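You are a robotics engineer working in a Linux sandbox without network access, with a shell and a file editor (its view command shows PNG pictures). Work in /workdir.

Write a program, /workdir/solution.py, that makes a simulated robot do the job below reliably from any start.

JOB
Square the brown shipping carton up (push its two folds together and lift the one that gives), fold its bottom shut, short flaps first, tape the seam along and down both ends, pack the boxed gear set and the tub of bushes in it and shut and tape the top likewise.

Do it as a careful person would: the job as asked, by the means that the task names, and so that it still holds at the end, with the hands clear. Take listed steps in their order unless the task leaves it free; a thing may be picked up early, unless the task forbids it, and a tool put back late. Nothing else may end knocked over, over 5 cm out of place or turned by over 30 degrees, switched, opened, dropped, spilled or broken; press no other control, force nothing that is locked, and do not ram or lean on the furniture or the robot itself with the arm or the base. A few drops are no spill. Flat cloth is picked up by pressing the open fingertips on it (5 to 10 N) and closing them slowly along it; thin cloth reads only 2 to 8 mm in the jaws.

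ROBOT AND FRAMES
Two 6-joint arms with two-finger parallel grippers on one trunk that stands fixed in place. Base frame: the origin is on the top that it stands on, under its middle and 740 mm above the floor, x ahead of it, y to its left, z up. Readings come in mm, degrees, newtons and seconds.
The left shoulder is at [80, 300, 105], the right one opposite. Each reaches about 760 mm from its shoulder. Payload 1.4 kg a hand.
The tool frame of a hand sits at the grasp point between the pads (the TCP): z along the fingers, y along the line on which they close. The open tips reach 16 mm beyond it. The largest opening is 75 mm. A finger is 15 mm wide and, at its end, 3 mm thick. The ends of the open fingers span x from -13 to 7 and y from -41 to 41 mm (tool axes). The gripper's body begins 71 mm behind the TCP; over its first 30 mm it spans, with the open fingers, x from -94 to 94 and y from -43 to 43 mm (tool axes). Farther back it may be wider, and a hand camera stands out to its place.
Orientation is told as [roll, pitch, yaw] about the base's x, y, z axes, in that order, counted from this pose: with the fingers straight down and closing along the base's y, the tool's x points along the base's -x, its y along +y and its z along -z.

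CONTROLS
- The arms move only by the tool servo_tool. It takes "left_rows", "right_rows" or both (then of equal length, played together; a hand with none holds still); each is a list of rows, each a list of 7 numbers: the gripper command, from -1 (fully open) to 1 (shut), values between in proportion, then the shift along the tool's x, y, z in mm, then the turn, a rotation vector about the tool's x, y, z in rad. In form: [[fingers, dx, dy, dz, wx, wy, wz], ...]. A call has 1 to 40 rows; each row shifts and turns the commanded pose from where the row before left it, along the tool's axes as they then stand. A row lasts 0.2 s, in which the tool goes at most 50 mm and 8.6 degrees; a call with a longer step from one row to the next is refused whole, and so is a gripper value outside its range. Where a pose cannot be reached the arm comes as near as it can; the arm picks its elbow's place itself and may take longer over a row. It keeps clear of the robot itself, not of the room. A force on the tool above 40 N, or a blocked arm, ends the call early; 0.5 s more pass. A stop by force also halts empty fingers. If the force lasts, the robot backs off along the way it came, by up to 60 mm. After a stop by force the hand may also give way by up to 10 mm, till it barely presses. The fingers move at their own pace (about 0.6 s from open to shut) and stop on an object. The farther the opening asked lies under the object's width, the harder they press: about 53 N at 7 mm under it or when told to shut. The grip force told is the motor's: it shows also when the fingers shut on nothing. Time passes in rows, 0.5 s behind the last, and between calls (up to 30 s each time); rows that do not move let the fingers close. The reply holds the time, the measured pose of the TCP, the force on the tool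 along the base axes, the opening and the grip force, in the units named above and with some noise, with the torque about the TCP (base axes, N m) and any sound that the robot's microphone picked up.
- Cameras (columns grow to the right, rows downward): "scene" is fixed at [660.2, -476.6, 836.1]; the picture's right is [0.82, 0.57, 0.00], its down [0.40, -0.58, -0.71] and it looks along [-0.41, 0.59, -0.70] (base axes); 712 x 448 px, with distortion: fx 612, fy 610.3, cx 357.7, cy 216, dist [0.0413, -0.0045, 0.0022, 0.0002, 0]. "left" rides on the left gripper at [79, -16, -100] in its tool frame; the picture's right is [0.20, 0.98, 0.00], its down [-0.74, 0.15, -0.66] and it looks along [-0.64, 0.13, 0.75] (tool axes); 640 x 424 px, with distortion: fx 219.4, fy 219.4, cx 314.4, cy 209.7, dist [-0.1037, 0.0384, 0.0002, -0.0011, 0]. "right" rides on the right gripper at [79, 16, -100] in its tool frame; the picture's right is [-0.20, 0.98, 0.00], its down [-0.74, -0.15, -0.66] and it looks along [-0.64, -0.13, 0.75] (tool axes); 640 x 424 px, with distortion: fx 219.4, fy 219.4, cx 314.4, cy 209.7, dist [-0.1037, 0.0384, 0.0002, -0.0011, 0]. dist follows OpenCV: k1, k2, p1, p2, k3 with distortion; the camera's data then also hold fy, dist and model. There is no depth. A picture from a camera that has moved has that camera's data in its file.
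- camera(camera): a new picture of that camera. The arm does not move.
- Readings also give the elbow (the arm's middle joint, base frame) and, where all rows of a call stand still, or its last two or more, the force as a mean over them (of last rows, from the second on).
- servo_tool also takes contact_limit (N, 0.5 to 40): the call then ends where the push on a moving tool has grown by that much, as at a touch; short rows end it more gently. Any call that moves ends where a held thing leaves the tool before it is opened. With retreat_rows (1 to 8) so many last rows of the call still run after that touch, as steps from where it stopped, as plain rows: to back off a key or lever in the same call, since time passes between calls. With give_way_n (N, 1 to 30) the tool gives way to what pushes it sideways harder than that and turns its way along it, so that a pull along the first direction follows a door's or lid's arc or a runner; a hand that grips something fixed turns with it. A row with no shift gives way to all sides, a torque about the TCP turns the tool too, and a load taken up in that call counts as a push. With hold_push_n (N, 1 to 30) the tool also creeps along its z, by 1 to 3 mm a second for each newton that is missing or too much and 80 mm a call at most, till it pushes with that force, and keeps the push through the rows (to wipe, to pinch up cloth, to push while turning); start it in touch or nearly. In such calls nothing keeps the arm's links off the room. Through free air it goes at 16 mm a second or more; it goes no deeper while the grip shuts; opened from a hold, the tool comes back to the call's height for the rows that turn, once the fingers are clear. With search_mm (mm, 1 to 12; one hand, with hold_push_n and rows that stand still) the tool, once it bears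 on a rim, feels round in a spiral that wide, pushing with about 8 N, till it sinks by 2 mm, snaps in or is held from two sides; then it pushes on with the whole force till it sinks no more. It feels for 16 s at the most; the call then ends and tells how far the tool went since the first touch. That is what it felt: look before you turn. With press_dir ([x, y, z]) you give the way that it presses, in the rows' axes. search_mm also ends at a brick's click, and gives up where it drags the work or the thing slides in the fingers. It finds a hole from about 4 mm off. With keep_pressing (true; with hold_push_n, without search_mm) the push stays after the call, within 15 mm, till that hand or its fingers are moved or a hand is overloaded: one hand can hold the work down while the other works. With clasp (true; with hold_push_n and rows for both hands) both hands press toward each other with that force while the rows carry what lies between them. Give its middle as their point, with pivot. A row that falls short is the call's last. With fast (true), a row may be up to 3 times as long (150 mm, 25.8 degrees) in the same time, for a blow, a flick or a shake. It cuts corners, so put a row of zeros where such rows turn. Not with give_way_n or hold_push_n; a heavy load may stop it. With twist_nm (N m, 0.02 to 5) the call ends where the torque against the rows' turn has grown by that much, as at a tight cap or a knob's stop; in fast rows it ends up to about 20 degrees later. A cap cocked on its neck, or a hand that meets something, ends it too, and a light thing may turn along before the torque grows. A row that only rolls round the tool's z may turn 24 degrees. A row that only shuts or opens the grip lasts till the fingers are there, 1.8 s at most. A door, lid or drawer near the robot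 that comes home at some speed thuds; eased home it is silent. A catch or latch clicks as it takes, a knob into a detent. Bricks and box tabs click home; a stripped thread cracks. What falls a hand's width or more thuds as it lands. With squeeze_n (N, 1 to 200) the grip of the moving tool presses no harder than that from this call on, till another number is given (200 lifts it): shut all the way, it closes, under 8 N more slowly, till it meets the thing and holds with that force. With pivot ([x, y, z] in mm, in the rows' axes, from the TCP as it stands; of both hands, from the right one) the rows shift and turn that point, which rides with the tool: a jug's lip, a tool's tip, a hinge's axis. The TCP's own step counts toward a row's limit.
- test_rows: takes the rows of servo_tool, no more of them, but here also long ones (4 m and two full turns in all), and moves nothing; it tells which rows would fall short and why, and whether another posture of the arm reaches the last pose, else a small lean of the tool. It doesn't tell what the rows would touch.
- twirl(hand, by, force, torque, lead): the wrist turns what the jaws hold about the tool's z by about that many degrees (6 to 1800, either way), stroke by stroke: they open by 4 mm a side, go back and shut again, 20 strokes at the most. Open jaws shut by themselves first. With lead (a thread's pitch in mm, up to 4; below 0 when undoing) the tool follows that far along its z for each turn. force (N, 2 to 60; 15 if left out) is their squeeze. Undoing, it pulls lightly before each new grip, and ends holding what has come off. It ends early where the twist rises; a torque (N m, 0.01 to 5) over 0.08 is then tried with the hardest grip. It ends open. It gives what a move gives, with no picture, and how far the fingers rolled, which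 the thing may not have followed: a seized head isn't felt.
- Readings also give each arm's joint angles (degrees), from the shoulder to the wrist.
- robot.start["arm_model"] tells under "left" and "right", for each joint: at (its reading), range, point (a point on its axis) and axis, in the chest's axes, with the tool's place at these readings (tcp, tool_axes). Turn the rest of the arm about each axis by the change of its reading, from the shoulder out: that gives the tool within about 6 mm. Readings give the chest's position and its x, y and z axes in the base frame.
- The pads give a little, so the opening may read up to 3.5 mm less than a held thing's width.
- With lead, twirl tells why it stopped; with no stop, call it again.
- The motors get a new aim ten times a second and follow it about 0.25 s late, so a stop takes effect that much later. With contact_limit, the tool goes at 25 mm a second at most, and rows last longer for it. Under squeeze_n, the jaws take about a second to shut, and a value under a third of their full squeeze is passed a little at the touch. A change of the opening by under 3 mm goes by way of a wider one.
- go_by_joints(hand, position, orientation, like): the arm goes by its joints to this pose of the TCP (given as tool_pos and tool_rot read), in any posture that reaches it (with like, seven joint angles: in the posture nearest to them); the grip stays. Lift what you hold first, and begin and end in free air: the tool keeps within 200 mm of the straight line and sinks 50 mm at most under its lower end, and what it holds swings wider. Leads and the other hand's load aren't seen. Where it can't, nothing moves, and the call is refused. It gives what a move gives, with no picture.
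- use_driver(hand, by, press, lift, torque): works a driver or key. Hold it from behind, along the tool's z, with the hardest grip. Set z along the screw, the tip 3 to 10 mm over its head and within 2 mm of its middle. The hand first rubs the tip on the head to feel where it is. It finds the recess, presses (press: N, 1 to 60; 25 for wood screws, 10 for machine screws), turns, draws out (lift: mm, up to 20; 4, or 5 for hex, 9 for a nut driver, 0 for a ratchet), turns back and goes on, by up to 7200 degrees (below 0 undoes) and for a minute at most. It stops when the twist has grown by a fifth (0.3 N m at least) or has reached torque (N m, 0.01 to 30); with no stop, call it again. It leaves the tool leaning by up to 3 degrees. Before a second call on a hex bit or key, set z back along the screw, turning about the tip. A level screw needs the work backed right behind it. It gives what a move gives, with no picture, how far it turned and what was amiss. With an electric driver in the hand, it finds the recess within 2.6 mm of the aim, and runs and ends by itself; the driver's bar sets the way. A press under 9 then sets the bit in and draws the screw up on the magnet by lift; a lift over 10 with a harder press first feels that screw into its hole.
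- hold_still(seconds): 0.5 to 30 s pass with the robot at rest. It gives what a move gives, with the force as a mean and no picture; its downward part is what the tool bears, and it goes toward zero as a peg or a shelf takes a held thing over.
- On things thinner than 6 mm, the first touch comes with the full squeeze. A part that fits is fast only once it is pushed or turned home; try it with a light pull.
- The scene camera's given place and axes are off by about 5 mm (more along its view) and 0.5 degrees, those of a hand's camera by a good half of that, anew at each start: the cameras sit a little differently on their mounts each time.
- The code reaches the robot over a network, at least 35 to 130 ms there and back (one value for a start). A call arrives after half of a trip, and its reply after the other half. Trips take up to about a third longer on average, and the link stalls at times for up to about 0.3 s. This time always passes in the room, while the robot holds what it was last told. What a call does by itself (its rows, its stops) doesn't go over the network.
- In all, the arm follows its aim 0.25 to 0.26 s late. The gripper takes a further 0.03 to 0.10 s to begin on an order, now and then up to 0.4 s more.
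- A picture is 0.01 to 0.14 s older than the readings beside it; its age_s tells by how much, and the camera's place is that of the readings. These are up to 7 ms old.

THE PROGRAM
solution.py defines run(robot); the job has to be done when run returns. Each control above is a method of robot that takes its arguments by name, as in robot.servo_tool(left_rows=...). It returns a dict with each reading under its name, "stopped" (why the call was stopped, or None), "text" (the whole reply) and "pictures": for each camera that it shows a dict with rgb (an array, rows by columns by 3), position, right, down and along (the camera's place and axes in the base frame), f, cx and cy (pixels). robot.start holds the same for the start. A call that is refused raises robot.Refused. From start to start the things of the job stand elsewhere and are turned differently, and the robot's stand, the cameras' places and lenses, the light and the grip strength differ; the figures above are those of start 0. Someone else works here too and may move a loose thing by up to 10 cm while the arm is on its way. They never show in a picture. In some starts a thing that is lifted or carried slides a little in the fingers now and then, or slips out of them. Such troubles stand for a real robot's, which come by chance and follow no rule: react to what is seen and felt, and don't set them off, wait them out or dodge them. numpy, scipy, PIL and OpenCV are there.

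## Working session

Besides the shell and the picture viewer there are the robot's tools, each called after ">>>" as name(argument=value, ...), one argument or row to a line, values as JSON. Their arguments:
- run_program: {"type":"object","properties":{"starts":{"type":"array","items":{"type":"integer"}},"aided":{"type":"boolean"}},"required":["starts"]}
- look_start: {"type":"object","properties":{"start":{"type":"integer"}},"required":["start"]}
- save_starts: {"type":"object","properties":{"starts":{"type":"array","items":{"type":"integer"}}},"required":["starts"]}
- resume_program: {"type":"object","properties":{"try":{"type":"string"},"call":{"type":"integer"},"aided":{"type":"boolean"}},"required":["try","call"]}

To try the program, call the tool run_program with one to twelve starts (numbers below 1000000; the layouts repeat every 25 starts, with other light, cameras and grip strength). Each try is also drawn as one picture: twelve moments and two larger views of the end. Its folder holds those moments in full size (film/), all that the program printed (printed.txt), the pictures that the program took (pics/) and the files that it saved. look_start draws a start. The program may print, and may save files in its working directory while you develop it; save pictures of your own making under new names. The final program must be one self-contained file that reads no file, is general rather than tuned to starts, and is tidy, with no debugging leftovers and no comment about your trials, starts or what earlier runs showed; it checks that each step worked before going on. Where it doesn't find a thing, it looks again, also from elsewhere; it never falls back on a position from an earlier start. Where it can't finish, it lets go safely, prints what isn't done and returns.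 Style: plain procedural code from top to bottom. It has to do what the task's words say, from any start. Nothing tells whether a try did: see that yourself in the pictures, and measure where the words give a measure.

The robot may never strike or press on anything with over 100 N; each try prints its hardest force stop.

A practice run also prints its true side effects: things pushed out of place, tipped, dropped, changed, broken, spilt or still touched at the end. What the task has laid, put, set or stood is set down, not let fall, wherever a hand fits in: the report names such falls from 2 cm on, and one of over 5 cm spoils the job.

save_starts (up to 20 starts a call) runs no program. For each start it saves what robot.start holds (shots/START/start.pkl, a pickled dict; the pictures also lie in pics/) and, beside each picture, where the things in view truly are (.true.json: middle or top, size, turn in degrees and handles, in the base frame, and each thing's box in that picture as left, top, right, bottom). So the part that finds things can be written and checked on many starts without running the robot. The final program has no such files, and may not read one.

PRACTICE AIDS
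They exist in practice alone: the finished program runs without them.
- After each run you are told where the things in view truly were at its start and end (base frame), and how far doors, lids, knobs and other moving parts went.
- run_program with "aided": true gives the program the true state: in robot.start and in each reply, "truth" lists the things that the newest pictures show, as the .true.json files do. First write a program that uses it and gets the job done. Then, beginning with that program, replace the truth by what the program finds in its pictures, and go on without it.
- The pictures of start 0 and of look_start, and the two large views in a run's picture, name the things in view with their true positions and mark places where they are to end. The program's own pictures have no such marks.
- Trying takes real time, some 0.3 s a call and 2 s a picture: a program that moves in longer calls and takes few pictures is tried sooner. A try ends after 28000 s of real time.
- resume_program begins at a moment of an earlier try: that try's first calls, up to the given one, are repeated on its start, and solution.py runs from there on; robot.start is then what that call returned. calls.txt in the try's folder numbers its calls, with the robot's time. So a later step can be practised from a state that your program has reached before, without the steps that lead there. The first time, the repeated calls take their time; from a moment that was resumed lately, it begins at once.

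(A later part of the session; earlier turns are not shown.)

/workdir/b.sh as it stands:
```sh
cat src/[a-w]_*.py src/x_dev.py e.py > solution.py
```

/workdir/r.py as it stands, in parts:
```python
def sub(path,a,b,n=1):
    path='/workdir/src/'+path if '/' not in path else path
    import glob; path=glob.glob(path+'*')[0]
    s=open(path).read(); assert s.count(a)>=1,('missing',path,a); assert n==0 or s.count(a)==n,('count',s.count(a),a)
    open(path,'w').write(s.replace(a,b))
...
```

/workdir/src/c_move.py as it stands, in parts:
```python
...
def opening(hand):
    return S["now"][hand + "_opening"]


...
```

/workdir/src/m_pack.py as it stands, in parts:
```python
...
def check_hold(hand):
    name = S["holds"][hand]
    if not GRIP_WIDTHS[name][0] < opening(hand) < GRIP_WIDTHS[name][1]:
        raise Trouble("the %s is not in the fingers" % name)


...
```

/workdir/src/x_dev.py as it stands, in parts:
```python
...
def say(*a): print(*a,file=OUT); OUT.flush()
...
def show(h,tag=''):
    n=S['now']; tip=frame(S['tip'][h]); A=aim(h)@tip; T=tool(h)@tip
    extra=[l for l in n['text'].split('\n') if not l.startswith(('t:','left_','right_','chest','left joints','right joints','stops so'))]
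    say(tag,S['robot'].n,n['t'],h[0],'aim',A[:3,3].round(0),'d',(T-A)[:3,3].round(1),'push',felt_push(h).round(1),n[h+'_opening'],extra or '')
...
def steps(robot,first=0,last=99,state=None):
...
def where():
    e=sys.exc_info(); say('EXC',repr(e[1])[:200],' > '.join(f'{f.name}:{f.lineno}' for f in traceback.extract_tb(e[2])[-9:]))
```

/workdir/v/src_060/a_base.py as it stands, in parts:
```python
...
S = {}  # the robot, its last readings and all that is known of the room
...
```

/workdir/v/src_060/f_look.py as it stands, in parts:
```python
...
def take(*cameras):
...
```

```bash
cd /workdir && cat src/h_work.py src/i_turn.py src/j_fold.py
```

```text
# ---------------------------------------------------------------- squaring the carton

HOME = np.array([0.0, -5.0, 95.0, 65.0, 0.0, 0.0])


def tip(hand):
    return at(tool(hand), S["tip"][hand])


def shifted(T, by):
    return frame(by) @ T


def use_fingertips(widths):
    for h in widths:
        S["tip"][h] = TIP
    if any(abs(S["jaws"][h] - w) > 0.5 for h, w in widths.items()):
        jaws(widths, squeeze_n=200)


def low_fold(box):
    """The frame on the table at the fold that stays down."""
    corner = at(box["T"], [-(LONG + WIDE * cos(box["angle"])) / 2, -WIDE / 2 * sin(box["angle"]), 0])
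    return spot(corner[0], corner[1], yaw_of(box["T"]))


def drag_flat(goal):
    """Slide the flat carton to a place under the spread fingertips of one hand."""
    middle = on_table(S["box"]["T"])
    options = [(h, spot(x, 0, yaw) @ tip_at([0, 0, 11], lean(0, 8, 180))) for h in HANDS for x in (0, -40) for yaw in range(0, 360, 30)]
    hand, press = max(options, key=lambda o: min(grip_ease(o[0], T @ o[1]) + 0.05 * ik(o[0], T @ o[1])[1] for T in (middle, goal)))
    make_room(hand, middle @ press)
    make_room(hand, goal @ press)
    use_fingertips({hand: 75.0})
    travel(hand, shifted(middle @ press, 30 * EZ))
    settle(hand)
    straight({hand: middle @ press}, 6)
    straight({hand: middle @ press}, pushes={hand: -6 * EZ}, least=3)
    through({hand: [T @ press for T in glide(middle, goal, 8)]}, {hand: 2 * unit((goal - middle)[:3, 3]) - 6 * EZ})
    beyond = goal
    for _ in range(3):
        here = on_table(tool(hand) @ inv(press))
        show(hand)  #D
        if np.all(np.less(apart(here, goal), (3, 1.5))):
            break
        beyond = goal @ inv(here) @ beyond
        straight({hand: beyond @ press}, 4)
    straight({hand: goal @ press}, pushes={hand: -6 * EZ}, least=2)
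    show(hand)  #D
    straight({hand: shifted(goal @ press, 3 * EZ)}, pushes={hand: NO_PUSH}, least=2)
    straight({hand: shifted(goal @ press, 40 * EZ)}, 12)
    note_carton(flat_at(goal))


def square_up():
    """Push the folds together and lift the one that gives, till the walls stand."""
    fold = low_fold(S["box"])
    along, yaw = fold[:3, 0], yaw_of(fold)
    lifter = "left" if along[1] > 0 else "right"
    stop, s = OTHER[lifter], SIDE[lifter]
    # The hands work a little beyond the walls' middle, where the lifting one is clear of its own shoulder.
    inward = frame(s * np.clip(228 - at(fold, [LONG + WIDE, 0, 0])[0], 0, 28) * EY)
    fold = fold @ inv(inward)
    use_fingertips({lifter: 0, stop: 0})

    def lifting(point, tilt, skew=0.0):
        return tip_at(point, lean(yaw + 180 - s * skew, tilt, -90 * s))

    def stopping(point, tilt):
        return tip_at(point, lean(yaw, tilt, 90 * s))

    rest = at(fold, [-9, 0, -2])
    travel(lifter, lifting(at(fold, [382, 0, 35]), 15, -24))
    travel(stop, stopping(at(fold, [-20, 0, 35]), 30))
    straight({lifter: lifting(at(fold, [378, 0, 3]), 15, -24), stop: stopping(at(fold, [-12, 0, 3]), 30)}, 6)
    straight({stop: stopping(rest, 30)}, 3, {stop: 2 * along - 8 * EZ}, least=3)
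    straight({lifter: lifting(at(fold, [346, 0, 2]), 15, -4)}, 4)
    straight({lifter: aim(lifter), stop: aim(stop)}, 4, {lifter: -4 * along, stop: 6 * along - 11 * EZ}, least=2)
    corner = tip(stop) * [1, 1, 0] + 2 * EZ
    span = np.linalg.norm((tip(lifter) - corner)[:2])
    along = unit((tip(lifter) - corner) * [1, 1, 0])

    def slope(rise):
        return along * cos(rise) + EZ * sin(rise)

    def squeezing(rise, bevel, tilt):
        return {lifter: lifting(corner + (span - 3) * slope(rise), bevel - rise), stop: stopping(rest, tilt)}

    straight(squeezing(8, 15, 30), 8)
    straight(squeezing(14, 3, 42), 8, {lifter: -6 * slope(14)})
    # The walls part when the fingertips bear right on the creases, so they are rolled over the folds.
    parted = False
    for force, bevel, tilt in ((12, 3, 46), (16, 3, 49), (19, 3, 52), (20, 3, 42), (21, 3, 32), (24, 3, 52), (25, 3, 42), (25, 9, 30),
                               (28, 18, 50), (29, 12, 38), (30, 6, 24), (30, 0, 42), (30, 16, 52), (30, 8, 24)):
        straight(squeezing(14, bevel, tilt), 4, {lifter: -force * slope(14), stop: 0.7 * force * along - 12 * EZ}, least=3)
        parted = span - np.linalg.norm(tip(lifter) - tip(stop)) > 13
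        say('squeeze', force, bevel, tilt, round(span - np.linalg.norm(tip(lifter) - tip(stop)), 1), *[(np.round(S["now"][h + "_ft_force"]), felt_push(h).round()) for h in (lifter, stop)])  #D
        if parted:
            break
    straight({h: aim(h) for h in HANDS}, 4, {lifter: -9 * slope(14), stop: 6 * along - 9 * EZ}, least=3)
    fold = spot(*(corner + 4 * along)[:2], atan2(along[1], along[0]))
    if not parted:
        straight(squeezing(0, 15, 30), 8)
        straight({lifter: shifted(aim(lifter), 30 * along + 5 * EZ), stop: shifted(aim(stop), 20 * EZ - 12 * along)},
                 8, {h: np.zeros(3) for h in HANDS})
        note_carton(lying(fold @ inward, FLAT))
        return
    folds = [at(fold, [LONG + WIDE * cos(a), 0, CARD + WIDE * sin(a)]) for a in np.arange(40, 107, 3.0)]
    path = [lifting(p + 9 * along - 12 * EZ, -5) for p in folds]
    straight({lifter: path[0], stop: stopping(rest, 50)}, 5, {lifter: -6 * slope(16)}, least=4)
    through({lifter: path}, {lifter: [-5 * unit(p - corner) for p in folds]})
    wait(10)
    show(lifter); tell()  #D
    through({lifter: path[:2:-2]}, {lifter: np.zeros(3)})
    straight({lifter: shifted(aim(lifter), 30 * along + 15 * EZ)}, 15)
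    tell()  #D
    note_carton(lying(fold @ inward, 61))
    overbend(fold, inward, lifter)


def overbend(fold, inward, hand):
    """Lean the walls well past upright and hold them there, since the creases spring back."""
    along, stop = fold[:3, 0], OTHER[hand]
    use_fingertips({hand: 36})

    def straddling(angle, off=0.0):
        top = 2 * CARD + WIDE * sin(angle)
        wall = (CARD + (top - 19 - CARD) * cos(angle)) / sin(angle)
        point = at(fold, [LONG + wall - 15.3 + 0.7 * off, 0, top - 9.5 + 0.7 * off])
        return tip_at(point, lean(yaw_of(fold) + 180, 32, -90 * SIDE[hand]))

    def push(angle, spring):
        steep = np.interp(angle, [60, 100, 135], [38, 70, 88])
        return max(4.0, spring / sin(angle - steep)) * -(along * cos(steep) + EZ * sin(steep))

    def rising(angles):
        through({hand: [straddling(a) for a in angles]}, {hand: [push(a, (a - 55) / 16) for a in angles]})

    straight({hand: straddling(61, 30)}, 15)
    straight({hand: straddling(61)}, 6)
    rising(np.linspace(61, 103, 14))
    show(hand); tell()  #D
    straight({stop: shifted(aim(stop), 12 * EZ - 15 * along)}, 8, {stop: np.zeros(3)})
    note_carton(lying(fold @ inward, 103))
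    travel(stop, HOME, margin=12)
    tell()  #D
    rising(np.linspace(103, 138, 12)[1:])
    wait(16)
    show(hand); tell()  #D
    back = np.linspace(138, 82, 15)[1:]
    through({hand: [straddling(a) for a in back]}, {hand: [push(max(a, 110), (a - 82) / 12) for a in back]})
    show(hand); tell()  #D
    straight({hand: straddling(82, 30)}, 6, {hand: np.zeros(3)})
    note_carton(lying(fold @ inward, 85))


# ---------------------------------------------------------------- moving the carton between both hands

CLASP = 7.0  # newtons


def facing_walls(box, pair):
    """Which of two opposite walls is on each hand's side."""
    return {h: max(pair, key=lambda k: SIDE[h] * wall_frames(box)[k][1, 3]) for h in HANDS}


def clasp(way, above=0.0, driver=None):
    """Take the carton by its short walls through a list of poses.

    Each hand presses a little toward a fold, which keeps the walls square. With driver, the
    right hand has its fingers spread, starts with these axes and turns with the carton.
    """
    box = S["box"]
    boxes = [box] + [moved(box, T) for T in way]
    picks = np.linspace(0, len(way), 4).round().astype(int)
    shapes = [carton_blocks(boxes[i]) for i in picks]
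    widths = {"left": 0.0, "right": 0.0 if driver is None else 52.0}
    aside = np.clip(0.5 * (93.0 - box["angle"]), -4, 9)
    paths, inward, spots = {}, {}, {}
    for h, k in facing_walls(box, (0, 1)).items():
        local = above * wall_frames(box)[k][2, :3] * [1, 0, 1] + [aside, -CARD, 0]
        points = spots[h] = [at(wall_frames(b)[k], local) for b in boxes]
        inward[h] = [wall_frames(b)[k][:3, 1] for b in boxes]
        if widths[h]:
            axes = [(b["T"] @ inv(box["T"]))[:3, :3] @ driver for b in boxes]
        else:
            s = SIDE[h]
            choices = leans(-s * np.array([90, 75, 105, 65, 50, 120]), (58, 50, 42), s * np.array([-80, -60, -35, 0, 135, -135, 90]))
            best = easiest(h, choices, lambda c: [touching(points[i], lean(*c), inward[h][i]) for i in picks], shapes, enough=26)
            axes = [lean(*best)] * len(boxes)
        paths[h] = [touching(p, R, n) for p, R, n in zip(points, axes, inward[h])]
    pushes = {h: CLASP * unit(np.subtract(spots[OTHER[h]], spots[h])) for h in HANDS}
    use_fingertips(widths)
    for h in HANDS:
        travel(h, shifted(paths[h][0], -18 * inward[h][0]), margin=14)
    settle(*HANDS, within=3.0)
    straight({h: shifted(paths[h][0], 2 * inward[h][0]) for h in HANDS}, 5)
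    straight({h: paths[h][0] for h in HANDS}, 5, {h: pushes[h][0] for h in HANDS}, least=3)
    slack = sum((tool(h) @ frame(TIP) - aim(h) @ frame(TIP))[:3, 3] @ inward[h][0] for h in HANDS)
    say('slack', round(slack, 1)); onwalls()  #D
    paths = {h: [shifted(T, slack / 2 * n) for T, n in zip(paths[h], inward[h])] for h in HANDS}
    through({h: paths[h][1:] for h in HANDS}, {h: pushes[h][1:] for h in HANDS})
    onwalls(); tell()  #D
    through({h: [shifted(paths[h][-1], -d * inward[h][-1]) for d in (0, 0, 4, 10, 20)] for h in HANDS},
            {h: [f * pushes[h][-1] for f in (0.5, 0.1, 0, 0, 0)] for h in HANDS})
    note_carton(boxes[-1])


def glide(A, B, step=12.0):
    """Poses from A to B, starting and ending gently."""
    far, angle = apart(A, B)
    n = int(max(far / step, angle / (step / 2.5))) + 2
    return [between(A, B, t) for t in np.cumsum(np.r_[0.5, np.ones(n - 2), 0.5]) / (n - 1)]


def carry(x, y, by):
    """Move the carton to a place and turn it by so many degrees; one that lies on its side is slid."""
    T = S["box"]["T"]
    goal = frame([x, y, T[2, 3]], rz(by) @ T[:3, :3])
    if abs(T[2, 2]) < 0.5:
        clasp(glide(T, goal), -15.0)
    else:
        clasp([shifted(T, 5 * EZ)] + glide(shifted(T, 6 * EZ), shifted(goal, 6 * EZ)) + [shifted(goal, -EZ)], 20.0)


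def quarter_turn(sign, place):
    """Lift the carton, turn it a quarter round the line between the hands and set it down at the place."""
    box = S["box"]
    T = box["T"]
    skew = wrap(2 * (yaw_of(T) - 90)) / 2

    def raised(t, gap):
        R = rz((1 - t) * skew) @ ry(90 * sign * t) @ rz(-skew) @ T[:3, :3]
        low = min(B[2, 3] - np.abs(B[2, :3]) @ half for B, half in carton_blocks(moved(box, frame(R=R))))
        return frame([*(T + t * (place - T))[:2, 3], gap - low], R)

    way = [raised(0, g) for g in (4, 10)] + [raised(t, 16) for t in np.linspace(0, 1, 21)] + [raised(1, g) for g in (10, 5, 0, -3)]
    clasp(way, driver=rz(skew) @ ry(14 - 45 * sign) @ lean(90, 57, 180))
    note_carton(moved(box, raised(1, 0)))


# ---------------------------------------------------------------- folding flaps

SETTING = 15  # seconds that a crease takes to set; it then springs back by two fifths


def bent(box, flaps, angle):
    angles = box["flaps"].copy()
    angles[list(flaps)] = angle
    return carton(box["T"], box["angle"], angles)


def flaps_on_top(pair):
    """For each hand, the upper flap of that one of these two walls which is on its side."""
    return {h: k + 4 * (S["box"]["T"][2, 2] < 0) for h, k in facing_walls(S["box"], pair).items()}


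def plan_folds(flaps, end, choices, fade=0.0):
    """For each hand, a function that gives its pose and its push at an angle of its flap."""
    box, reach = S["box"], 54.0
    angles = np.linspace(0, end, 4)
    shapes = [carton_blocks(bent(box, flaps.values(), a)) for a in angles]

    def pressing(hand, choice, angle, off=0.0):
        (skew, tilt, roll), k = choice, flaps[hand]
        F, inward = flap_frame(box, k, angle), flap_frame(box, k, 0)[:3, 1]
        azimuth = atan2(inward[1], inward[0]) + SIDE[hand] * skew * (1 - fade * angle / end)
        R = lean(azimuth, max(tilt - 0.22 * max(angle - 20, 0), 28), -SIDE[hand] * roll)
        torque = np.interp(angle - box["flaps"][k], [0, 25, 90], [0, 1.1, 1.4]) * (WIDE if k % 4 < 2 else LONG)
        return touching(at(F, [0, -CARD - off, reach]), R, F[:3, 1]), torque / reach * F[:3, 1]

    plans, busy = {}, [h for h in HANDS if h not in flaps]
    mates = [body(h, S["aim"][h])[0] for h in busy] * len(angles)
    for h in flaps:
        best = easiest(h, choices, lambda c: [pressing(h, c, a)[0] for a in angles], shapes, mates=mates, enough=24)
        plans[h] = partial(pressing, h, best)
        mates = [body(h, true_ik(h, plans[h](a)[0])[0], 0.0)[0] for a in angles]
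    return plans


def meet_flaps(plans, angle=0.0):
    use_fingertips({h: 0.0 for h in plans})
    for h, plan in plans.items():
        travel(h, plan(angle, 20)[0], margin=14)
    settle(*plans, within=3.0)
    straight({h: plan(angle)[0] for h, plan in plans.items()}, 8)


def bend_flaps(plans, start, end, step=5.0, down=0.0, brace=None):
    """Push the flaps from one angle to another, and at last so many newtons down; False if one of them does not give.

    A bracing hand stays where it is and pushes back.
    """
    angles = np.linspace(start, end, int(abs(end - start) / step) + 2)[1:]
    more = np.linspace(0, down * EZ, len(angles))
    paths = {h: [plan(a)[0] for a in angles] for h, plan in plans.items()}
    pushes = {h: [plan(a)[1] for a in angles] - more for h, plan in plans.items()}
    if brace:
        paths[brace] = [aim(brace)] * len(angles)
        pushes[brace] = S["push"][brace][2] * EZ - pushes[OTHER[brace]] * [0.5, 0.5, 0]
    through(paths, pushes)
    lags = [(at(aim(h), TIP) - tip(h)) @ unit(pushes[h][-1] - 0.01 * EZ) for h in plans]
    say('bend', end, np.round(lags)); tell()  #D
    return sum(lags) < 8 + 5 * len(lags)


def leave_flaps(plans, start, rest):
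    angles = np.linspace(start, rest, int((start - rest) / 10) + 2)
    through({h: [plan(a)[0] for a in angles] + [plan(rest, off)[0] for off in (12, 25)] for h, plan in plans.items()},
            {h: [f * S["push"][h][:3] for f in np.r_[np.linspace(1, 0, len(angles)) ** 2, 0, 0]] for h in plans})


def fold_short(end):
    """Fold both short flaps in, far past level and long enough for the creases to set."""
    flaps = flaps_on_top((0, 1))
    start = np.clip(S["box"]["flaps"][list(flaps.values())].min(), 0, 80)
    plans = plan_folds(flaps, end, leans((0, 15, -15, 30, 45, -30), (60, 52, 45), (180, 150, -150)), 0.65)
    meet_flaps(plans, start)
    bend_flaps(plans, start, end)
    wait(SETTING)
    leave_flaps(plans, end, 72)
    note_carton(bent(S["box"], flaps.values(), 0.6 * end))


def trap_short_flaps():
    """Hold both short flaps down with the left hand till the right hand has turned its long flap over them.

    Short flaps that stand a little open would jam the long ones. The right hand
    bears on the flap's rim, since a push on its face would slide the carton away.
    """
    seam, k = seam_frame(S["box"]), flaps_on_top((2, 3))["right"]
    F, spread = flap_frame(S["box"], k, 0), lean(yaw_of(seam) - 90, 20, 180)

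    def toppling(angle, off=0.0):
        R = lean(atan2(F[1, 1], F[0, 1]) - 15, np.interp(angle, [30, 85], [74, 54]), 90)
        point = at(F @ frame(R=rx(-angle)), [0, -CARD, FLAP]) + 22 * R[:, 2] + (off + 8) * EZ
        inward, down = (np.interp(angle, [0, 6, 22, 50], forces) for forces in ([0, 1, 2.5, 0.5], [0, 10, 10, 7]))
        return tip_at(point, R), inward * F[:3, 1] - down * EZ

    above, start = reaching("left", tip_at(at(seam, [0, 24, 95]), spread)), max(S["box"]["flaps"][k], 0)
    use_fingertips({"left": 75.0})
    make_room("left", above)
    travel("left", above, margin=12)
    straight({"left": tip_at(at(seam, [0, 22, 32]), spread)}, 10)
    settle("left")
    straight({"left": tip_at(at(seam, [0, 22, -12]), spread)}, 5, {"left": -3 * EZ})
    meet_flaps({"right": toppling}, start)
    gives = bend_flaps({"right": toppling}, start, 46, 2.0)
    straight({"left": above}, 12, {"left": NO_PUSH})
    if not gives:
        return leave_flaps({"right": toppling}, 40, 0)
    bend_flaps({"right": toppling}, 46, 86, 3.0)
    wait(SETTING)
    leave_flaps({"right": toppling}, 86, 50)
    note_carton(bent(bent(S["box"], flaps_on_top((0, 1)).values(), 87), [k], 50))


def fold_long():
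    """Fold both long flaps over the short ones: together if they stand alike, or else the lower one first."""
    flaps = flaps_on_top((2, 3))
    starts = {h: np.clip(S["box"]["flaps"][k], 0, 60) for h, k in flaps.items()}
    first, second = sorted(HANDS, key=starts.get, reverse=True)
    choices = leans((0, 15, 30, 45, 60, -15), (60, 52, 68), (60, 90, 30, 180, 135))
    held, brace, half = {}, None, starts[second] + 30
    if starts[first] > starts[second] + 25:
        held, brace = plan_folds({first: flaps[first]}, 92, choices), first
        meet_flaps(held, starts[first])
        bend_flaps(held, starts[first], 92, down=7.0)
        note_carton(bent(S["box"], [flaps[first]], 90))
    plans = plan_folds({h: k for h, k in flaps.items() if h != brace}, 92, choices)
    meet_flaps(plans, starts[second])
    if not bend_flaps(plans, starts[second], half + 10, brace=brace):
        leave_flaps(plans, half, starts[second])
        return leave_flaps(held, 92, 45) if held else None
    bend_flaps(plans, half + 10, 92, brace=brace)
    wait(SETTING)
    leave_flaps({**held, **plans}, 92, 45)
    note_carton(bent(bent(S["box"], flaps.values(), 52), flaps_on_top((0, 1)).values(), 90))
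```

```bash
cd /workdir && cat src/d_plan.py src/e_things.py; sed -n 150,297p src/g_find.py
```

```text
# ---------------------------------------------------------------- keeping clear

POLE = drum(np.eye(4), 26, 0, 900, 4) + drum(np.eye(4), 45, 0, 90, 4) + [block(np.eye(4), [-70, -70, 600], [70, 70, 1200])]
HAND_BALLS = 2 * len(FINGER_BALLS) + len(PALM_BALLS)
FOREARM, UPPER_ARM, FIXED = -13, -9, -5  # where these parts begin among an arm's balls
RANDOM = np.random.default_rng(0)


def ball_gap(a, b):
    return (np.linalg.norm(a[:, None, :3] - b[None, :, :3], axis=2) - a[:, None, 3] - b[None, :, 3]).min()


def block_gaps(balls, blocks):
    """For each ball, its distance from the nearest of the boxes."""
    T, half = np.array([b[0] for b in blocks]), np.array([b[1] for b in blocks])
    d = np.abs((balls[None, :, :3] - T[:, None, :3, 3]) @ T[:, :3, :3]) - half[:, None]
    return (np.linalg.norm(np.maximum(d, 0), axis=2) + np.minimum(d.max(2), 0)).min(0) - balls[:, 3]


def body(hand, q, width=None):
    """Balls where an arm truly is, and those of what it holds."""
    errors = S["errors"][hand]
    q, base = q + errors[0], stand(hand, errors)
    balls = arm_balls(hand, q, max(S["jaws"][hand], opening(hand)) if width is None else width)
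    balls[:, :3] = at(base, balls[:, :3])
    held = S["held"][hand].copy()
    if len(held):
        held[:, :3] = at(base @ fk(hand, q), held[:, :3])
    return balls, held


def own_gap(balls):
    """How far a hand keeps from its own arm."""
    return min(ball_gap(balls[:HAND_BALLS + 2], balls[UPPER_ARM:]), ball_gap(balls[HAND_BALLS - 2:HAND_BALLS], balls[FOREARM:UPPER_ARM]))


def room(hand, ignore=(), other=None, width=None):
    """A function that tells how many mm an arm at given joint angles keeps from everything."""
    blocks = POLE + [b for name, thing in S["things"].items() if name not in ignore for b in thing]
    mate = np.vstack(body(OTHER[hand], S["aim"][OTHER[hand]] if other is None else other))
    skip = 8 if "table" in ignore else 0

    def gap(q):
        balls, held = body(hand, q, width)
        moving = np.vstack([balls[:FIXED], held])
        low = balls[skip:FIXED] if skip else moving
        return min(block_gaps(moving, blocks).min(), (low[:, 2] - low[:, 3]).min(), own_gap(balls),
                   ball_gap(held, balls[FOREARM:]) if len(held) else 1e3,
                   1e3 if "arm" in ignore else ball_gap(moving, mate))

    return gap


def route(hand, start, goal, gap, margin):
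    """Joint angles to pass on a free way from start to goal."""
    ends = [(q, gap(q)) for q in (start, goal)]

    def free(a, b):
        t, span = 0.0, np.abs(b - a) @ [8.0, 8.0, 8.0, 5.0, 4.0, 3.0] + 1e-6
        while t < 1:
            q = a + t * (b - a)
            need = min([margin] + [g - 3 + 0.5 * np.abs(q - end).max() for end, g in ends])
            spare = gap(q) - need
            if spare < 0 or np.abs(ik(hand, fk(hand, q))[0] - q).max() > 1:
                return False
            t += max(spare, 15.0) / span
        return True

    if free(start, goal):
        return [start, goal]
    low = np.array([min(start[0], goal[0]) - 35, -55, 50, -60, -65, -112])
    high = np.array([max(start[0], goal[0]) + 35, 45, 155, 84, 65, 112])
    trees = [[(start, -1)], [(goal, -1)]]
    for k in range(1500):
        tree, facing = trees[k % 2], trees[1 - k % 2]
        target = np.clip(RANDOM.uniform(low, high), Q_MIN + 4, Q_MAX - 4)
        i = int(np.argmin([np.linalg.norm(q - target) for q, _ in tree]))
        new = tree[i][0] + (target - tree[i][0]) * min(1.0, RANDOM.uniform(10, 50) / np.linalg.norm(target - tree[i][0]))
        if not free(new, tree[i][0]):
            continue
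        tree.append((new, i))
        j = int(np.argmin([np.linalg.norm(q - new) for q, _ in facing]))
        if free(new, facing[j][0]):
            halves = []
            for nodes, n in ((tree, len(tree) - 1), (facing, j)):
                halves.append([])
                while n >= 0:
                    halves[-1].append(nodes[n][0])
                    n = nodes[n][1]
            way = halves[k % 2][::-1] + halves[1 - k % 2]
            for _ in range(25):
                a, b = np.sort(RANDOM.uniform(0, len(way) - 1, 2))
                qa, qb = (way[int(t)] + t % 1 * (way[int(t) + 1] - way[int(t)]) for t in (a, b))
                if int(a) < int(b) and free(qa, qb):
                    way = way[:int(a) + 1] + [qa, qb] + way[int(b) + 1:]
            return way
    raise NoWay("the %s arm finds no free way" % hand)


def travel(hand, goal, ignore=(), margin=22.0, pace=1.0):
    """Take a hand through free air to a pose or to joint angles."""
    if np.ndim(goal) == 2:
        goal, spare = true_ik(hand, goal)
        if spare < -3:
            raise NoWay("a pose is out of the %s arm's reach" % hand)
    if np.abs(joints(hand) - S["aim"][hand]).max() > 3.5:
        say('ANCHOR', hand, joints(hand) - S["aim"][hand])  #D
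        anchor(hand)
    way = route(hand, S["aim"][hand], goal, room(hand, ignore), margin)
    fine = np.vstack([np.linspace(a, b, int(np.abs(b - a).max() / 3) + 2) for a, b in zip(way, way[1:])])
    poses = [fk(hand, q) for q in fine]
    costs = np.array([apart(a, b) for a, b in zip(poses, poses[1:])]) / [36.0, 7.0]
    rows = np.r_[0, np.cumsum(np.maximum(costs.max(1), np.abs(np.diff(fine, axis=0)).max(1) / 7.0) + 1e-9)] / pace
    steps = np.r_[0.45, np.ones(int(rows[-1])), 0.45, 0.15]
    marks = np.cumsum(steps) / steps.sum() * rows[-1]
    S["trim"][hand], S["push"][hand] = np.zeros(6), np.zeros(6)
    follow({hand: np.column_stack([np.interp(marks, rows, column) for column in fine.T])})


def lean(azimuth, tilt, roll):
    """Tool axes: the fingers tilt from straight down toward an azimuth; without roll the camera is on top."""
    return rz(azimuth) @ ry(-tilt) @ rz(180 + roll) @ DOWN


def tip_at(point, R):
    return frame(point, R) @ frame(-TIP)


def ease(hand, T, shapes, width=0.0, mate=None):
    """How well a pose at work suits an arm: the least of its clearances, in mm."""
    q, spare = true_ik(hand, T)
    balls, _ = body(hand, q, width)
    others = POLE + [b for name, thing in S["things"].items() if name != "carton" for b in thing]
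    gaps = [2.0 * spare - 8, block_gaps(balls[:FIXED], others).min(), (balls[8:FIXED, 2] - balls[8:FIXED, 3]).min() + 8,
            own_gap(balls) - 4]
    if shapes:
        gaps.append(block_gaps(balls[10:FIXED], shapes).min() + 8)
    if mate is not None:
        gaps.append(ball_gap(balls[:FIXED], mate) + 4)
    return np.array(gaps)


def touching(point, R, way):
    """The pose in which the fingertips, moving that way, just meet a face at the point."""
    corners = np.array([[x, y, 16.0] for x in (-12, 7) for y in (-3, 3)]) - TIP
    corners = corners @ R.T
    share = np.exp((corners @ way - (corners @ way).max()) / 1.5)
    return tip_at(point - share @ corners / share.sum(), R)


def easiest(hand, choices, path, shapes, width=0.0, mates=None, enough=20.0):
    """The first choice whose path(choice) suits the arm well among the shapes at each pose, or else the best."""
    best = (-np.inf, None)
    for choice in choices:
        poses = path(choice)
        score = min(2.0 * ik(hand, T)[1] for T in poses)
        for T, near, mate in zip(poses, shapes, mates or [None] * len(poses)):
            if score > best[0]:
                score = min(score, ease(hand, T, near, width, mate).min())
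        if score > best[0]:
            best = (score, choice)
        if score > enough:
            break
    say('easiest', hand, round(best[0]), np.array(best[1]))  #D
    return best[1]


def leans(azimuths, tilts, rolls):
    """All blends of these angles, those that stand early in the lists first."""
    ranked = sorted(np.ndindex(len(azimuths), len(tilts), len(rolls)), key=sum)
    return [(azimuths[i], tilts[j], rolls[k]) for i, j, k in ranked]


# ---------------------------------------------------------------- the things of the job

LONG, WIDE, HIGH, CARD, FLAP = 210.0, 150.0, 96.0, 4.0, 75.0
FLAT = 2.0  # the angle between the walls of the flat carton
ON_SIDE = rx(90)
GOODS = {"gear set": (104.0, 54.0, 36.0), "tub": (55.0, 55.0, 38.0)}
ROLLER, ROLLER_RADIUS = np.array([141.0, -49.0, 29.0]), 12.0
GUN_GRIP = frame([-58, -17, 20], pointing(-EZ, EX))
GUN_BALLS = np.array([[141, -49, 16, 14], [141, -49, 42, 14], [115, -25, 14, 16], [115, -25, 44, 16], [90, -15, 29, 30],
                      [58, 8, 29, 37], [33, 33, 29, 37], [8, 8, 29, 37], [33, -17, 29, 37], [-25, -17, 15, 25],
                      [-110, -17, 29, 20], [-140, -17, 29, 20]], float)


def carton(T, angle, flaps=None):
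    """A carton's state. Its frame is at its middle, x along the seam and z toward flaps 0 to 3."""
    return {"T": T, "angle": float(angle), "flaps": np.zeros(8) if flaps is None else np.array(flaps, float)}


def wall_frames(box):
    """The middles of the walls' inner faces (short, short, long, long), each with y pointing inward."""
    T, a = box["T"], box["angle"]
    across = WIDE / 2 * np.array([cos(a), sin(a), 0])
    return [T @ frame(-LONG / 2 * EX, rz(a - 180)), T @ frame(LONG / 2 * EX, rz(a)),
            T @ frame(-across), T @ frame(across, rz(180))]


def flap_frame(box, k, angle=None):
    """A flap's frame on its crease: z toward its free edge, y toward its inner side."""
    upright = frame(R=np.eye(3) if k < 4 else ry(180))
    crease = HIGH / 2 - (CARD if k % 4 < 2 else 0)
    return wall_frames(box)[k % 4] @ upright @ frame(crease * EZ, rx(-(box["flaps"][k] if angle is None else angle)))


def carton_blocks(box):
    """Four walls and eight flaps."""
    halves = [WIDE / 2, WIDE / 2, LONG / 2, LONG / 2]
    tops = [HIGH / 2 - CARD] * 2 + [HIGH / 2] * 2
    walls = [block(W, [-w, -CARD, -h], [w, 0, h]) for W, w, h in zip(wall_frames(box), halves, tops)]
    return walls + [block(flap_frame(box, k), [3 - halves[k % 4], -CARD, 0], [halves[k % 4] - 3, 0, FLAP])
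                    for k in range(8)]


def lying(fold, angle):
    """The carton on its side; fold is a frame on the table at the fold that stays down."""
    return carton(fold @ frame([(LONG + WIDE * cos(angle)) / 2, 0, CARD + WIDE / 2 * sin(angle)], ON_SIDE), angle)


def moved(box, T):
    return carton(T, box["angle"], box["flaps"])


def spun(box):
    """The same carton, told in a frame that is turned half round its z."""
    return carton(box["T"] @ frame(R=rz(180)), box["angle"], box["flaps"][[1, 0, 3, 2, 5, 4, 7, 6]])


def upended(box):
    """The same carton, told in a frame that is turned half round its x."""
    return carton(box["T"] @ frame(R=rx(180)), 180 - box["angle"], box["flaps"][[4, 5, 7, 6, 0, 1, 3, 2]])


def yaw_of(T):
    return atan2(T[1, 0], T[0, 0])


def spot(x, y, yaw, z=0.0):
    return frame([x, y, z], rz(yaw))


def note_carton(box):
    S["box"], S["things"]["carton"] = box, carton_blocks(box)
    return box
    cells = np.argwhere(cv2.morphologyEx(blue.astype(np.uint8), cv2.MORPH_OPEN, np.ones((7, 7))))
    middle, size, yaw = cv2.minAreaRect(np.column_stack([xs[cells[:, 0]], ys[cells[:, 1]]]).astype(np.float32))
    top = spot(*middle, wrap(4 * yaw) / 4)
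    half = np.abs(rz(yaw - yaw_of(top))[:2, :2] @ size) / 2 + 4
    S["table"] = (top, half)
    leaflet = locate(views, LOOKS["leaflet"], middle, half, np.arange(0, 360, 4), 8.0)
    leaflet = locate(views, LOOKS["leaflet"], leaflet[:2, 3], (16, 16), yaw_of(leaflet) + np.arange(-4, 4.5), 3.0)
    say('table', top[:2, 3], half, 'leaflet', leaflet[:2, 3], round(yaw_of(leaflet)), match(views, LOOKS["leaflet"], leaflet).round(2))  #D
    if match(views, LOOKS["leaflet"], leaflet) > 0.2:
        note("leaflet", leaflet)
        back = np.sign(leaflet[0, 1]) * half[0]
        S["things"]["wall"] = [block(top, [back, -2000, 0], [2 * back, 2000, 1500])]


def inside_table(points):
    """How far each point lies within the table's edge."""
    top, half = S["table"]
    return (half - np.abs(at(inv(top), points)[..., :2])).min(-1)


def look_round():
    """Measure the robot's errors and find all things."""
    views, middle = survey()
    flat, share = calibrate(views, flat_at(middle))
    middle = on_table(flat["T"])
    if slot_darkness(views, middle @ spot(0, 0, 180)) > slot_darkness(views, middle):
        flat, share = calibrate(views, flat_at(middle @ spot(0, 0, 180)))
    found = {name: find(views, name, (220, 0), (280, 700)) for name in OUTLINES}
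    if share < 0.8 or any(T is None for T in found.values()):
        raise Trouble("not all things are seen clearly")
    S["things"] = {}
    note_carton(flat)
    for name, T in found.items():
        note(name, T)
    S["gun's place"] = found["gun"]
    map_table(views)


def seek(name):
    """Look over the whole table for a loose thing that is not where it was."""
    for middle in (S[name][:3, 3], [200, 0, 0], [200, 450, 0], [200, -450, 0]):
        hands = [h for h in HANDS if SIDE[h] * middle[1] > -100 and not len(S["held"][h])]
        for h in hands:
            watch(h, border(110, 110, 20) + middle, aside=60 * (len(hands) - 1) or -999)
        T = find(shaded(take("scene", *hands), S["things"]["carton"]), name, (220, 0), (280, 700))
        if T is not None:
            return note(name, T)
    raise Trouble("the %s is not to be seen" % name)


# ---------------------------------------------------------------- following the carton

def varied(box, x):
    """The carton shifted, turned and sheared, and with its flaps bent, by the parts of x."""
    T, angle = box["T"], box["angle"] + x[3]
    rise = abs(T[2, 1]) * WIDE / 2 * (sin(angle) - sin(box["angle"]))
    return carton(frame(T[:3, 3] + [x[0], x[1], rise], rz(x[2]) @ T[:3, :3]), angle, box["flaps"] + x[4:])


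def loose_flaps(box):
    """The flaps that are on top and not taped, long ones first."""
    return [k for k in (2, 3, 0, 1, 6, 7, 4, 5) if box["T"][2, 2] * (1 if k < 4 else -1) > 0.5 and k not in S["taped"]]


def carton_points(box):
    return np.vstack([at(T, lattice([-1, 0, 1], 0, [-1, 0, 1]) * (half - 4)) for T, half in carton_blocks(box)])


def flap_angle(views, box, k):
    """The angle at which a flap's rim lies on edges in the views, with card just inside it."""
    others = carton_blocks(box)
    w = others.pop(4 + k)[1][0]
    rim = np.vstack([lattice(np.linspace(6 - w, w - 6, 14), -CARD / 2, FLAP), lattice([-w, w], -CARD / 2, [35, 50, 65])])
    inward = np.where(rim[:, 2:] == FLAP, -EZ, -np.sign(rim[:, :1]) * EX)
    angles = np.arange(-30, 120, 2.0)
    points, inner, along = (np.array([at(flap_frame(box, k, a), p) for a in angles])
                            for p in (rim, rim + 7 * inward, rim + np.cross(inward, EY)))
    scores = -np.abs(angles - box["flaps"][k]) / 150
    for view in views:
        eye, uv = view["T"][:3, 3], project(view, points)
        far = np.linalg.norm(points - eye, axis=2)
        free = first_hit(eye, unit(points - eye).reshape(-1, 3), others)[0].reshape(far.shape) > far - 3
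        normal = unit(project(view, along) - uv + 1e-9)[..., ::-1] * [-1, 1]
        line = uv + np.array([-1.8, 0, 1.8])[:, None, None, None] * normal
        contrast = np.tanh(np.ptp(sample(view["light"], line), axis=0) / 0.25 + np.ptp(sample(view["warmth"], line), axis=0) / 80)
        card = sample(likeness(view, "card orange"), project(view, inner))
        scores += min(2 * view["f"] / far.mean(), 1) * (seen(view, points, uv) * free * (contrast - 0.25 - 0.7 * (1 - card))).mean(1)
    return angles[scores.argmax()]


def cover_card(views, box, span):
    """The carton, shifted, turned and sheared till it covers most of the card in the views and least of all else."""
    worths = []
    for view in views:
        far = np.linalg.norm((view["T"] - box["T"])[:3, 3])
        card = likeness(view, "card orange")[::COARSE, ::COARSE]
        worths.append((2 * card - 1) * (view["depth"] > far) * view["rays"][..., 2] ** 2 * (far / view["f"]) ** 2)

    def covered(box):
        corners = np.array([at(T, CORNERS * half) for T, half in carton_blocks(box)])
        masks = [np.zeros(worth.shape, np.uint8) for worth in worths]
        for view, mask in zip(views, masks):
            for uv in (project(view, corners) * 16 / COARSE).astype(np.int32):
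                cv2.fillConvexPoly(mask, cv2.convexHull(uv), 1, shift=4)
        return sum((mask * worth).sum() for mask, worth in zip(masks, worths))

    best = covered(box)
    for spread in np.geomspace(span / 2.5, 3, 450):
        trial = varied(box, np.r_[spread * RANDOM.normal(size=4) * RANDOM.choice([0.2, 1], 4) * [1, 1, 0.5, 0.7], np.zeros(8)])
        score = covered(trial) if 10 < trial["angle"] < 160 else best
        if score > best:
            best, box = score, trial
    return box


def fit_carton(views, box, span):
    """The carton as the views show it, starting from a guess, and how well that fits."""
    here, flat = on_table(box["T"]), box["angle"] < 10
    if flat:
        box = flat_at(locate(views, LOOKS["flat"], here[:2, 3], (span, span), yaw_of(here) + np.arange(-0.3 * span, 0.3 * span + 1, 3)))
    else:
        box = cover_card(views, box, span)
    bends = [6 if k in loose_flaps(box) else 0.001 if k in S["taped"] else 1 for k in range(8)]
    doubt = np.r_[10, 10, 5, np.array([6.0] + bends) * (0.001 if flat else 1)]
    for reaches in ((16, 11, 7), (7, 5, 4)):
        x, share = fit(views, lambda x: carton_blocks(varied(box, x)), "card orange", doubt, reaches, not flat)
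        box = varied(box, x)
        for k in loose_flaps(box) if reaches[0] > 10 else []:
            covered = k % 4 < 2 and box["flaps"][k // 4 * 4 + np.array([2, 3])].max() > 70
            box["flaps"][k] = 90 if covered else flap_angle(views, box, k)
    return box, share


def observe(others=(), hands=HANDS):
    """Look at the carton and note its state; others are further states that it may be in."""
    views = []
    for steep, span in ((38, 110), (60, 250)):
        for h in hands:
            watch(h, carton_points(S["box"])[::3], steep, 130)
        views += take("scene", *hands)
        best = (None, 0.0)
        for guess in (S["box"], *others):
            if best[1] < 0.75:
                best = max(best, fit_carton(views, guess, span), key=lambda found: found[1])
        judge(*best)  #D
        if best[1] > 0.55:
            return note_carton(best[0])
    raise Trouble("the carton is not seen as it should be")
```

```bash
cd /workdir && sh o.sh 067_start9 9; tail -5 runs/067_start9/calls.txt; cat r.py o.sh
```

```text
MARK 9 call 471 t 1000.3
find gun [184.4 547.1] -170 [-0.7 -0.8 0.7] 0.83 0.83
EXC Trouble('the gun is not in the fingers') run:2196 > trial:2268 > steps:2263 > tape:2110 > pick:1896 > check_hold:1866
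real 106
477 1007.6 s camera
478 1009.2 s servo_tool
479 1010.8 s servo_tool
480 1012.0 s servo_tool
481 1014.0 s servo_tool
def sub(path,a,b,n=1):
    path='/workdir/src/'+path if '/' not in path else path
    import glob; path=glob.glob(path+'*')[0]
    s=open(path).read(); assert s.count(a)>=1,('missing',path,a); assert n==0 or s.count(a)==n,('count',s.count(a),a)
    open(path,'w').write(s.replace(a,b))
def redef(path,name,text):
    import glob,re; path=glob.glob('/workdir/src/'+path+'*')[0]; s=open(path).read()
    i=s.index('\ndef '+name+'(')+1; m=re.search(r'\n\n\n(?=\S)',s[i:]); j=i+m.start()+1 if m else len(s)
    open(path,'w').write(s[:i]+text.strip('\n')+'\n'+s[j:] if text.strip() else s[:i]+s[j+2:])
def add(path,text):
    import glob; path=glob.glob('/workdir/src/'+path+'*')[0]; s=open(path).read()
    open(path,'w').write(s.rstrip('\n')+'\n\n\n'+text.strip('\n')+'\n')
# o.sh RUN_start FROM_MARK [TO_MARK]
awk -v a="$2" -v b="${3:-99}" '/^MARK/{m=$2} (m+0>=a+0 && m+0<b+0){print}' runs/$1/out.txt | sed 's/-0\. / 0 /g; s/\. / /g; s/\.\]/]/g; s/  */ /g; s/\[ /[/g' | cut -c1-200
```

```bash
cd /workdir && python3 - <<'E'
from r import *
sub('m_','''    name = S["holds"][hand]
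    if not GRIP''','''    name = S["holds"][hand]
    say('hold', name, opening(hand), S["now"][hand + "_grasp_force"])  #D
    if not GRIP''')
E
cat > e.py <<'E'
def trial(robot):
    try: steps(robot,9,state='067_start9')
    except Trouble:
        where(); show('left'); take('left','scene')
E
sh b.sh; sed -n 1,150p src/g_find.py
```

```text
# ---------------------------------------------------------------- finding the things

SLANT = frame([0, -96, 0], rx(-28))  # the leaflet's face
LOOKS = {
    "gear set": [("white orange", 0.35, lattice(np.linspace(-44, 44, 9), [-20, -7, 7, 20], 36)), ("white", 0.2, border(47, 23, 36)),
                 ("warm", 0.2, border(47, 22, 8)), ("table", 0.25, border(68, 43, 18))],
    "tub": [("blue pale white", 0.25, ring(0, 0, 38, 11)), ("blue", 0.3, ring(0, 0, 38, 23)), ("blue pale", 0.2, ring(0, 0, 15, 21)),
            ("table", 0.25, ring(0, 0, 19, 44))],
    "gun": [("red", 0.25, ring(33, 8, 54, 26)), ("orange", 0.25, ring(33, 8, 50, 46)),
            ("red", 0.3, lattice(np.arange(-145, -40, 7), -17, 29)), ("table", 0.2, lattice(np.arange(-165, -60, 12), [-58, 24], 15))],
    "leaflet": [("white", 0.35, at(SLANT, lattice(np.linspace(-200, 200, 17), 0, [8, 290]))),
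                ("white", 0.2, at(SLANT, lattice([-203, 203], 0, np.linspace(8, 290, 6)))),
                ("table", 0.25, lattice(np.linspace(-200, 200, 17), -110, 0)), ("table", 0.2, lattice([-226, 226], [-95, -80, -65], 0))],
    "flat": [("card", 0.3, lattice(np.linspace(-150, 150, 9), np.linspace(-90, 90, 5), 10)), ("card", 0.35, border(170, 114, 10)),
             ("table", 0.35, border(193, 136, 10))]}
CORNERS = lattice([-1, 1], [-1, 1], [-1, 1])
OUTLINES = {"gear set": "warm", "tub": "blue pale", "gun": "red orange"}


def outline(name, T):
    if name == "gun":
        return drum(T @ frame([33, 8, 0]), 54, 5, 53) + [block(T, [-153, -28, 14], [-33, -6, 44])]
    length, width, height = GOODS[name]
    if name == "tub":
        return drum(T, width / 2, height - 10, height) + drum(T, width / 2 - 3, 0, height - 10)
    return [block(T, [-length / 2, -width / 2, 0], [length / 2, width / 2, height])]


def note(name, T):
    """Keep where a thing is, and keep the arms off it."""
    S[name] = T
    if name == "gun":
        S["things"][name] = [block(T, [-154, -30, 0], [-20, -4, 48]), block(T, [-30, -63, 0], [154, 63, 58])]
    elif name == "leaflet":
        S["things"][name] = [block(T @ SLANT, [-210, 0, 0], [210, 10, 300]), block(T, [-210, -40, 0], [210, 96, 100])]
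    else:
        length, width, height = GOODS[name]
        S["things"][name] = [block(T, [-length / 2, -width / 2, 0], [length / 2, width / 2, height])]
    return T


def find(views, name, middle, span, yaws=None):
    """Where a loose thing lies, or None if the views do not show it."""
    if yaws is None:
        yaws = {"tub": [0], "gear set": np.arange(0, 180, 6), "gun": np.arange(0, 360, 4)}[name]
    rough = locate(views, LOOKS[name], middle, span, yaws, 5.0)
    x, share = fit(views, lambda x: outline(name, rough @ spot(*x)), OUTLINES[name], [8, 8, 0.01 if name == "tub" else 6], (9, 6, 4))
    score = match(views, LOOKS[name], rough @ spot(*x))
    say('find', name, (rough @ spot(*x))[:2, 3], round(yaw_of(rough) + x[2]), x, round(score, 2), round(share, 2))  #D
    return rough @ spot(*x) if score > 0.3 and share > 0.3 else None


def draw_postures():
    """Postures to look from, with each hand camera's frame in them."""
    qs = RANDOM.uniform([-110, -35, 55, -5, -62, -108], [110, 40, 135, 83, 62, 108], (14000, 6))
    qs = S["postures"] = qs[np.abs(qs[:, 1:4].sum(1) - 165) < 48]
    poses = np.array([fk("left", q) for q in qs])
    for h in HANDS:
        mount = inv(read_pose(h)) @ camera_frame(S["now"]["pictures"][h])
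        S["eyes"][h] = frame(foot(h) - foot("left")) @ poses @ mount


def outlook(hand, points):
    """For each posture, the share of the points in the free part of the picture, their distance and how steeply it looks."""
    eyes = S["eyes"][hand]
    X = (points - eyes[:, None, :3, 3]) @ eyes[:, :3, :3]
    u, v = (X[..., k] / np.maximum(X[..., 2], 1) for k in (0, 1))
    free = (np.abs(u) < 1.35) & (v > -0.95) & (v < np.where(np.abs(u) > 0.85, 0.6, -0.08))
    line = eyes[:, :3, 3] - points.mean(0)
    return free.mean(1), np.linalg.norm(line, axis=1), atan2(line[:, 2], np.hypot(line[:, 0], line[:, 1]))


def go_to_best(hand, costs, clearance=40.0):
    """Go to the cheapest posture that is well clear of everything."""
    gap = room(hand)
    good = (q for q in S["postures"][np.argsort(costs)[:600]] if gap(q) > clearance and fk(hand, q)[2, 3] > 90)
    for q, _ in zip(good, range(3)):
        try:
            return travel(hand, q, margin=18)
        except NoWay:
            continue
    raise Trouble("the %s hand finds no place to look from" % hand)


def watch(hand, points, steep=55.0, aside=-999.0):
    """Turn a hand's camera on the points, from a posture near the one that it is in and so far to its own side."""
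    share, distance, slope = outlook(hand, points)
    way = np.abs(S["postures"] - S["aim"][hand]).max(1)
    side = SIDE[hand] * (S["eyes"][hand][:, 1] @ [0, 30, 100, 1] - points[:, 1].mean())
    go_to_best(hand, 6 * (1 - share) + np.abs(distance - 340) / 120 + np.maximum(steep - slope, 0) / 15 + way / 90
               + np.maximum(aside - side, 0) / 30)


def survey():
    """Take pictures of the whole table, and of the flat carton from many postures."""
    reach = max(read_pose(h)[0, 3] for h in HANDS)
    S["things"] = {"unseen": [block(np.eye(4), [-900, -900, 0], [900, 900, 55]), block(np.eye(4), [-900, -900, 0], [-150, 900, 900]),
                              block(frame([reach, 0, 100], ry(25)), [0, -900, -100], [500, 900, 900])]}
    sides = {h: border(150, 130, 20) + [170, 500 * SIDE[h], 0] for h in HANDS}
    views = []
    for h in HANDS:
        watch(h, sides[h])
    views += take("scene", *HANDS)
    for h in HANDS:
        watch(h, border(130, 170, 20) + [190, 0, 0])
        views += take(h)
        balance(views)
        middle = locate(views, LOOKS["flat"], (200, 0), (200, 350), np.arange(0, 180, 3), 8.0)
        share, distance, slope = outlook(h, at(middle, border(180, 123, 10)))
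        used = [S["aim"][h]]
        for _ in range(9):
            novelty = np.min([np.linalg.norm((S["postures"] - q) / [25, 18, 20, 22, 30, 60], axis=1) for q in used], axis=0)
            way = np.abs(S["postures"] - S["aim"][h]).max(1)
            go_to_best(h, 20 * np.maximum(0.65 - share, 0) + np.maximum(distance - 330, 0) / 120 + np.maximum(35 - slope, 0) / 4
                       - novelty + way / 150, 30.0)
            used.append(S["aim"][h])
            views += take(h)
        watch(h, sides[h] + [110, -130 * SIDE[h], 0])
        views += take(h)
    views += take("scene")
    balance(views)
    return views, middle


def flat_at(middle):
    return lying(middle @ frame([-(LONG + WIDE) / 2, 0, 0]), FLAT)


def on_table(T):
    return spot(T[0, 3], T[1, 3], yaw_of(T))


def slot_darkness(views, middle):
    """How dark the flat carton is where the slots between the flaps of its upper layer would be."""
    ys = np.r_[-118:-55:9, 64:120:9]
    points = at(middle, lattice(np.arange(-16, 17, 2) - (LONG - WIDE) / 2, ys, 10)).reshape(-1, len(ys), 3)
    depths = []
    for view in views:
        light = sample(view["light"], project(view, points))[:, seen(view, points).all(0)]
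        depths += list(np.median(light, axis=0) - light[4:-4].min(0)) if light.size else []
    return np.median(depths) if depths else 0.0


def map_table(views):
    """Find the blue table top, the leaflet that stands on it and the wall behind that."""
    xs, ys = np.arange(-420, 700, 8.0), np.arange(-900, 900, 8.0)
    blue = evidence(views, "table", lattice(xs, ys, 0)).reshape(len(xs), len(ys)) > 0.2
    cells = np.argwhere(cv2.morphologyEx(blue.astype(np.uint8), cv2.MORPH_OPEN, np.ones((7, 7))))
```

>>> resume_program(
  try="067_start9",
  call=471,
  aided=true,
)

```text
start 9: the program ran to its end; ended at 1141 s after 73 calls; force stops 0; side effects: none; picture: runs/068_start9/film.png
truly, at the start (base frame, mm): brown shipping carton middle [215.0, 140.0, 2.0], turned 90.0 degrees; boxed gear set middle [346.0, -104.0, 18.0], turned 88.0 degrees; brown shipping carton inside top [257.0, 140.0, 79.0], turned 90.0 degrees; tub of bushes middle [132.0, -51.0, 19.0], turned 80.0 degrees; brown shipping carton back bottom flap middle [301.0, 290.0, 11.0], turned to 0.0 degrees (shut 90.0, open 0.0); blue plug middle [325.0, -444.0, 7.0], turned -90.0 degrees; brown shipping carton back wall middle [215.0, 290.0, 11.0], turned to 178.0 degrees (shut 90.0, open 0.0); brown shipping carton front bottom flap middle [301.0, 140.0, 2.0], turned to 0.0 degrees (shut 90.0, open 0.0); brown shipping carton left bottom flap middle [297.0, 110.0, 8.0], turned to 0.0 degrees (shut 90.0, open 0.0); blue plug middle [325.0, -496.0, 7.0], turned -90.0 degrees; brown shipping carton left wall middle [215.0, 110.0, 8.0], turned to 2.0 degrees (shut 90.0, open 0.0); brown shipping carton back top flap middle [129.0, 290.0, 11.0], turned to 0.0 degrees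 (shut 90.0, open 0.0); blue motor lead middle [201.0, -470.0, 3.0]; brown shipping carton front top flap middle [129.0, 140.0, 2.0], turned to 0.0 degrees (shut 90.0, open 0.0); brown shipping carton left top flap middle [133.0, 110.0, 8.0], turned to 0.0 degrees (shut 90.0, open 0.0); red tape gun middle [186.0, 541.0, 29.0], turned -170.0 degrees
truly, at the end (base frame, mm): brown shipping carton middle [196.0, 165.0, 50.0], turned 33.0 degrees; brown shipping carton back top flap middle [258.0, 58.0, 121.0], turned to 53.2 degrees (shut 90.0, open 0.0); brown shipping carton left top flap middle [178.0, 60.0, 95.0], turned to 88.7 degrees (shut 90.0, open 0.0); brown shipping carton back wall middle [274.0, 33.0, 50.0], turned to 87.9 degrees (shut 90.0, open 0.0); brown shipping carton right top flap middle [292.0, 137.0, 95.0], turned to 88.7 degrees (shut 90.0, open 0.0); brown shipping carton left wall middle [145.0, 41.0, 50.0], turned to 92.1 degrees (shut 90.0, open 0.0); brown shipping carton front top flap middle [212.0, 139.0, 121.0], turned to 53.1 degrees (shut 90.0, open 0.0); brown shipping carton right wall middle [325.0, 156.0, 50.0], turned to 92.1 degrees (shut 90.0, open 0.0); brown shipping carton left bottom flap middle [178.0, 60.0, 5.0], turned to 89.7 degrees (shut 90.0, open 0.0); brown shipping carton right bottom flap middle [292.0, 137.0, 5.0], turned to 89.7 degrees (shut 90.0, open 0.0); brown shipping carton front bottom flap middle [216.0, 133.0, 2.0], turned to 90.0 degrees (shut 90.0, open 0.0)
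truly, parts that move: brown shipping carton back bottom flap turns from 90 (shut) to 0 (open) degrees: 0 at the start, 0 to 90.1 on the way, 90 at the end; brown shipping carton back wall turns from 90 (shut) to 0 (open) degrees: 178 at the start, 87.8 to 178 on the way, 87.9 at the end; brown shipping carton front bottom flap turns from 90 (shut) to 0 (open) degrees: 0 at the start, 0 to 90.2 on the way, 90 at the end; brown shipping carton left bottom flap turns from 90 (shut) to 0 (open) degrees: 0 at the start, 0 to 89.9 on the way, 89.7 at the end; brown shipping carton left wall turns from 90 (shut) to 0 (open) degrees: 2 at the start, 2 to 92.2 on the way, 92.1 at the end; brown shipping carton back top flap turns from 90 (shut) to 0 (open) degrees: 0 at the start, -0.2 to 90.3 on the way, 53.2 at the end; brown shipping carton front top flap turns from 90 (shut) to 0 (open) degrees: 0 at the start, 0 to 90.3 on the way, 53.1 at the end; brown shipping carton left top flap turns from 90 (shut) to 0 (open) degrees: 0 at the start, 0 to 128.8 on the way, 88.7 at the end
```

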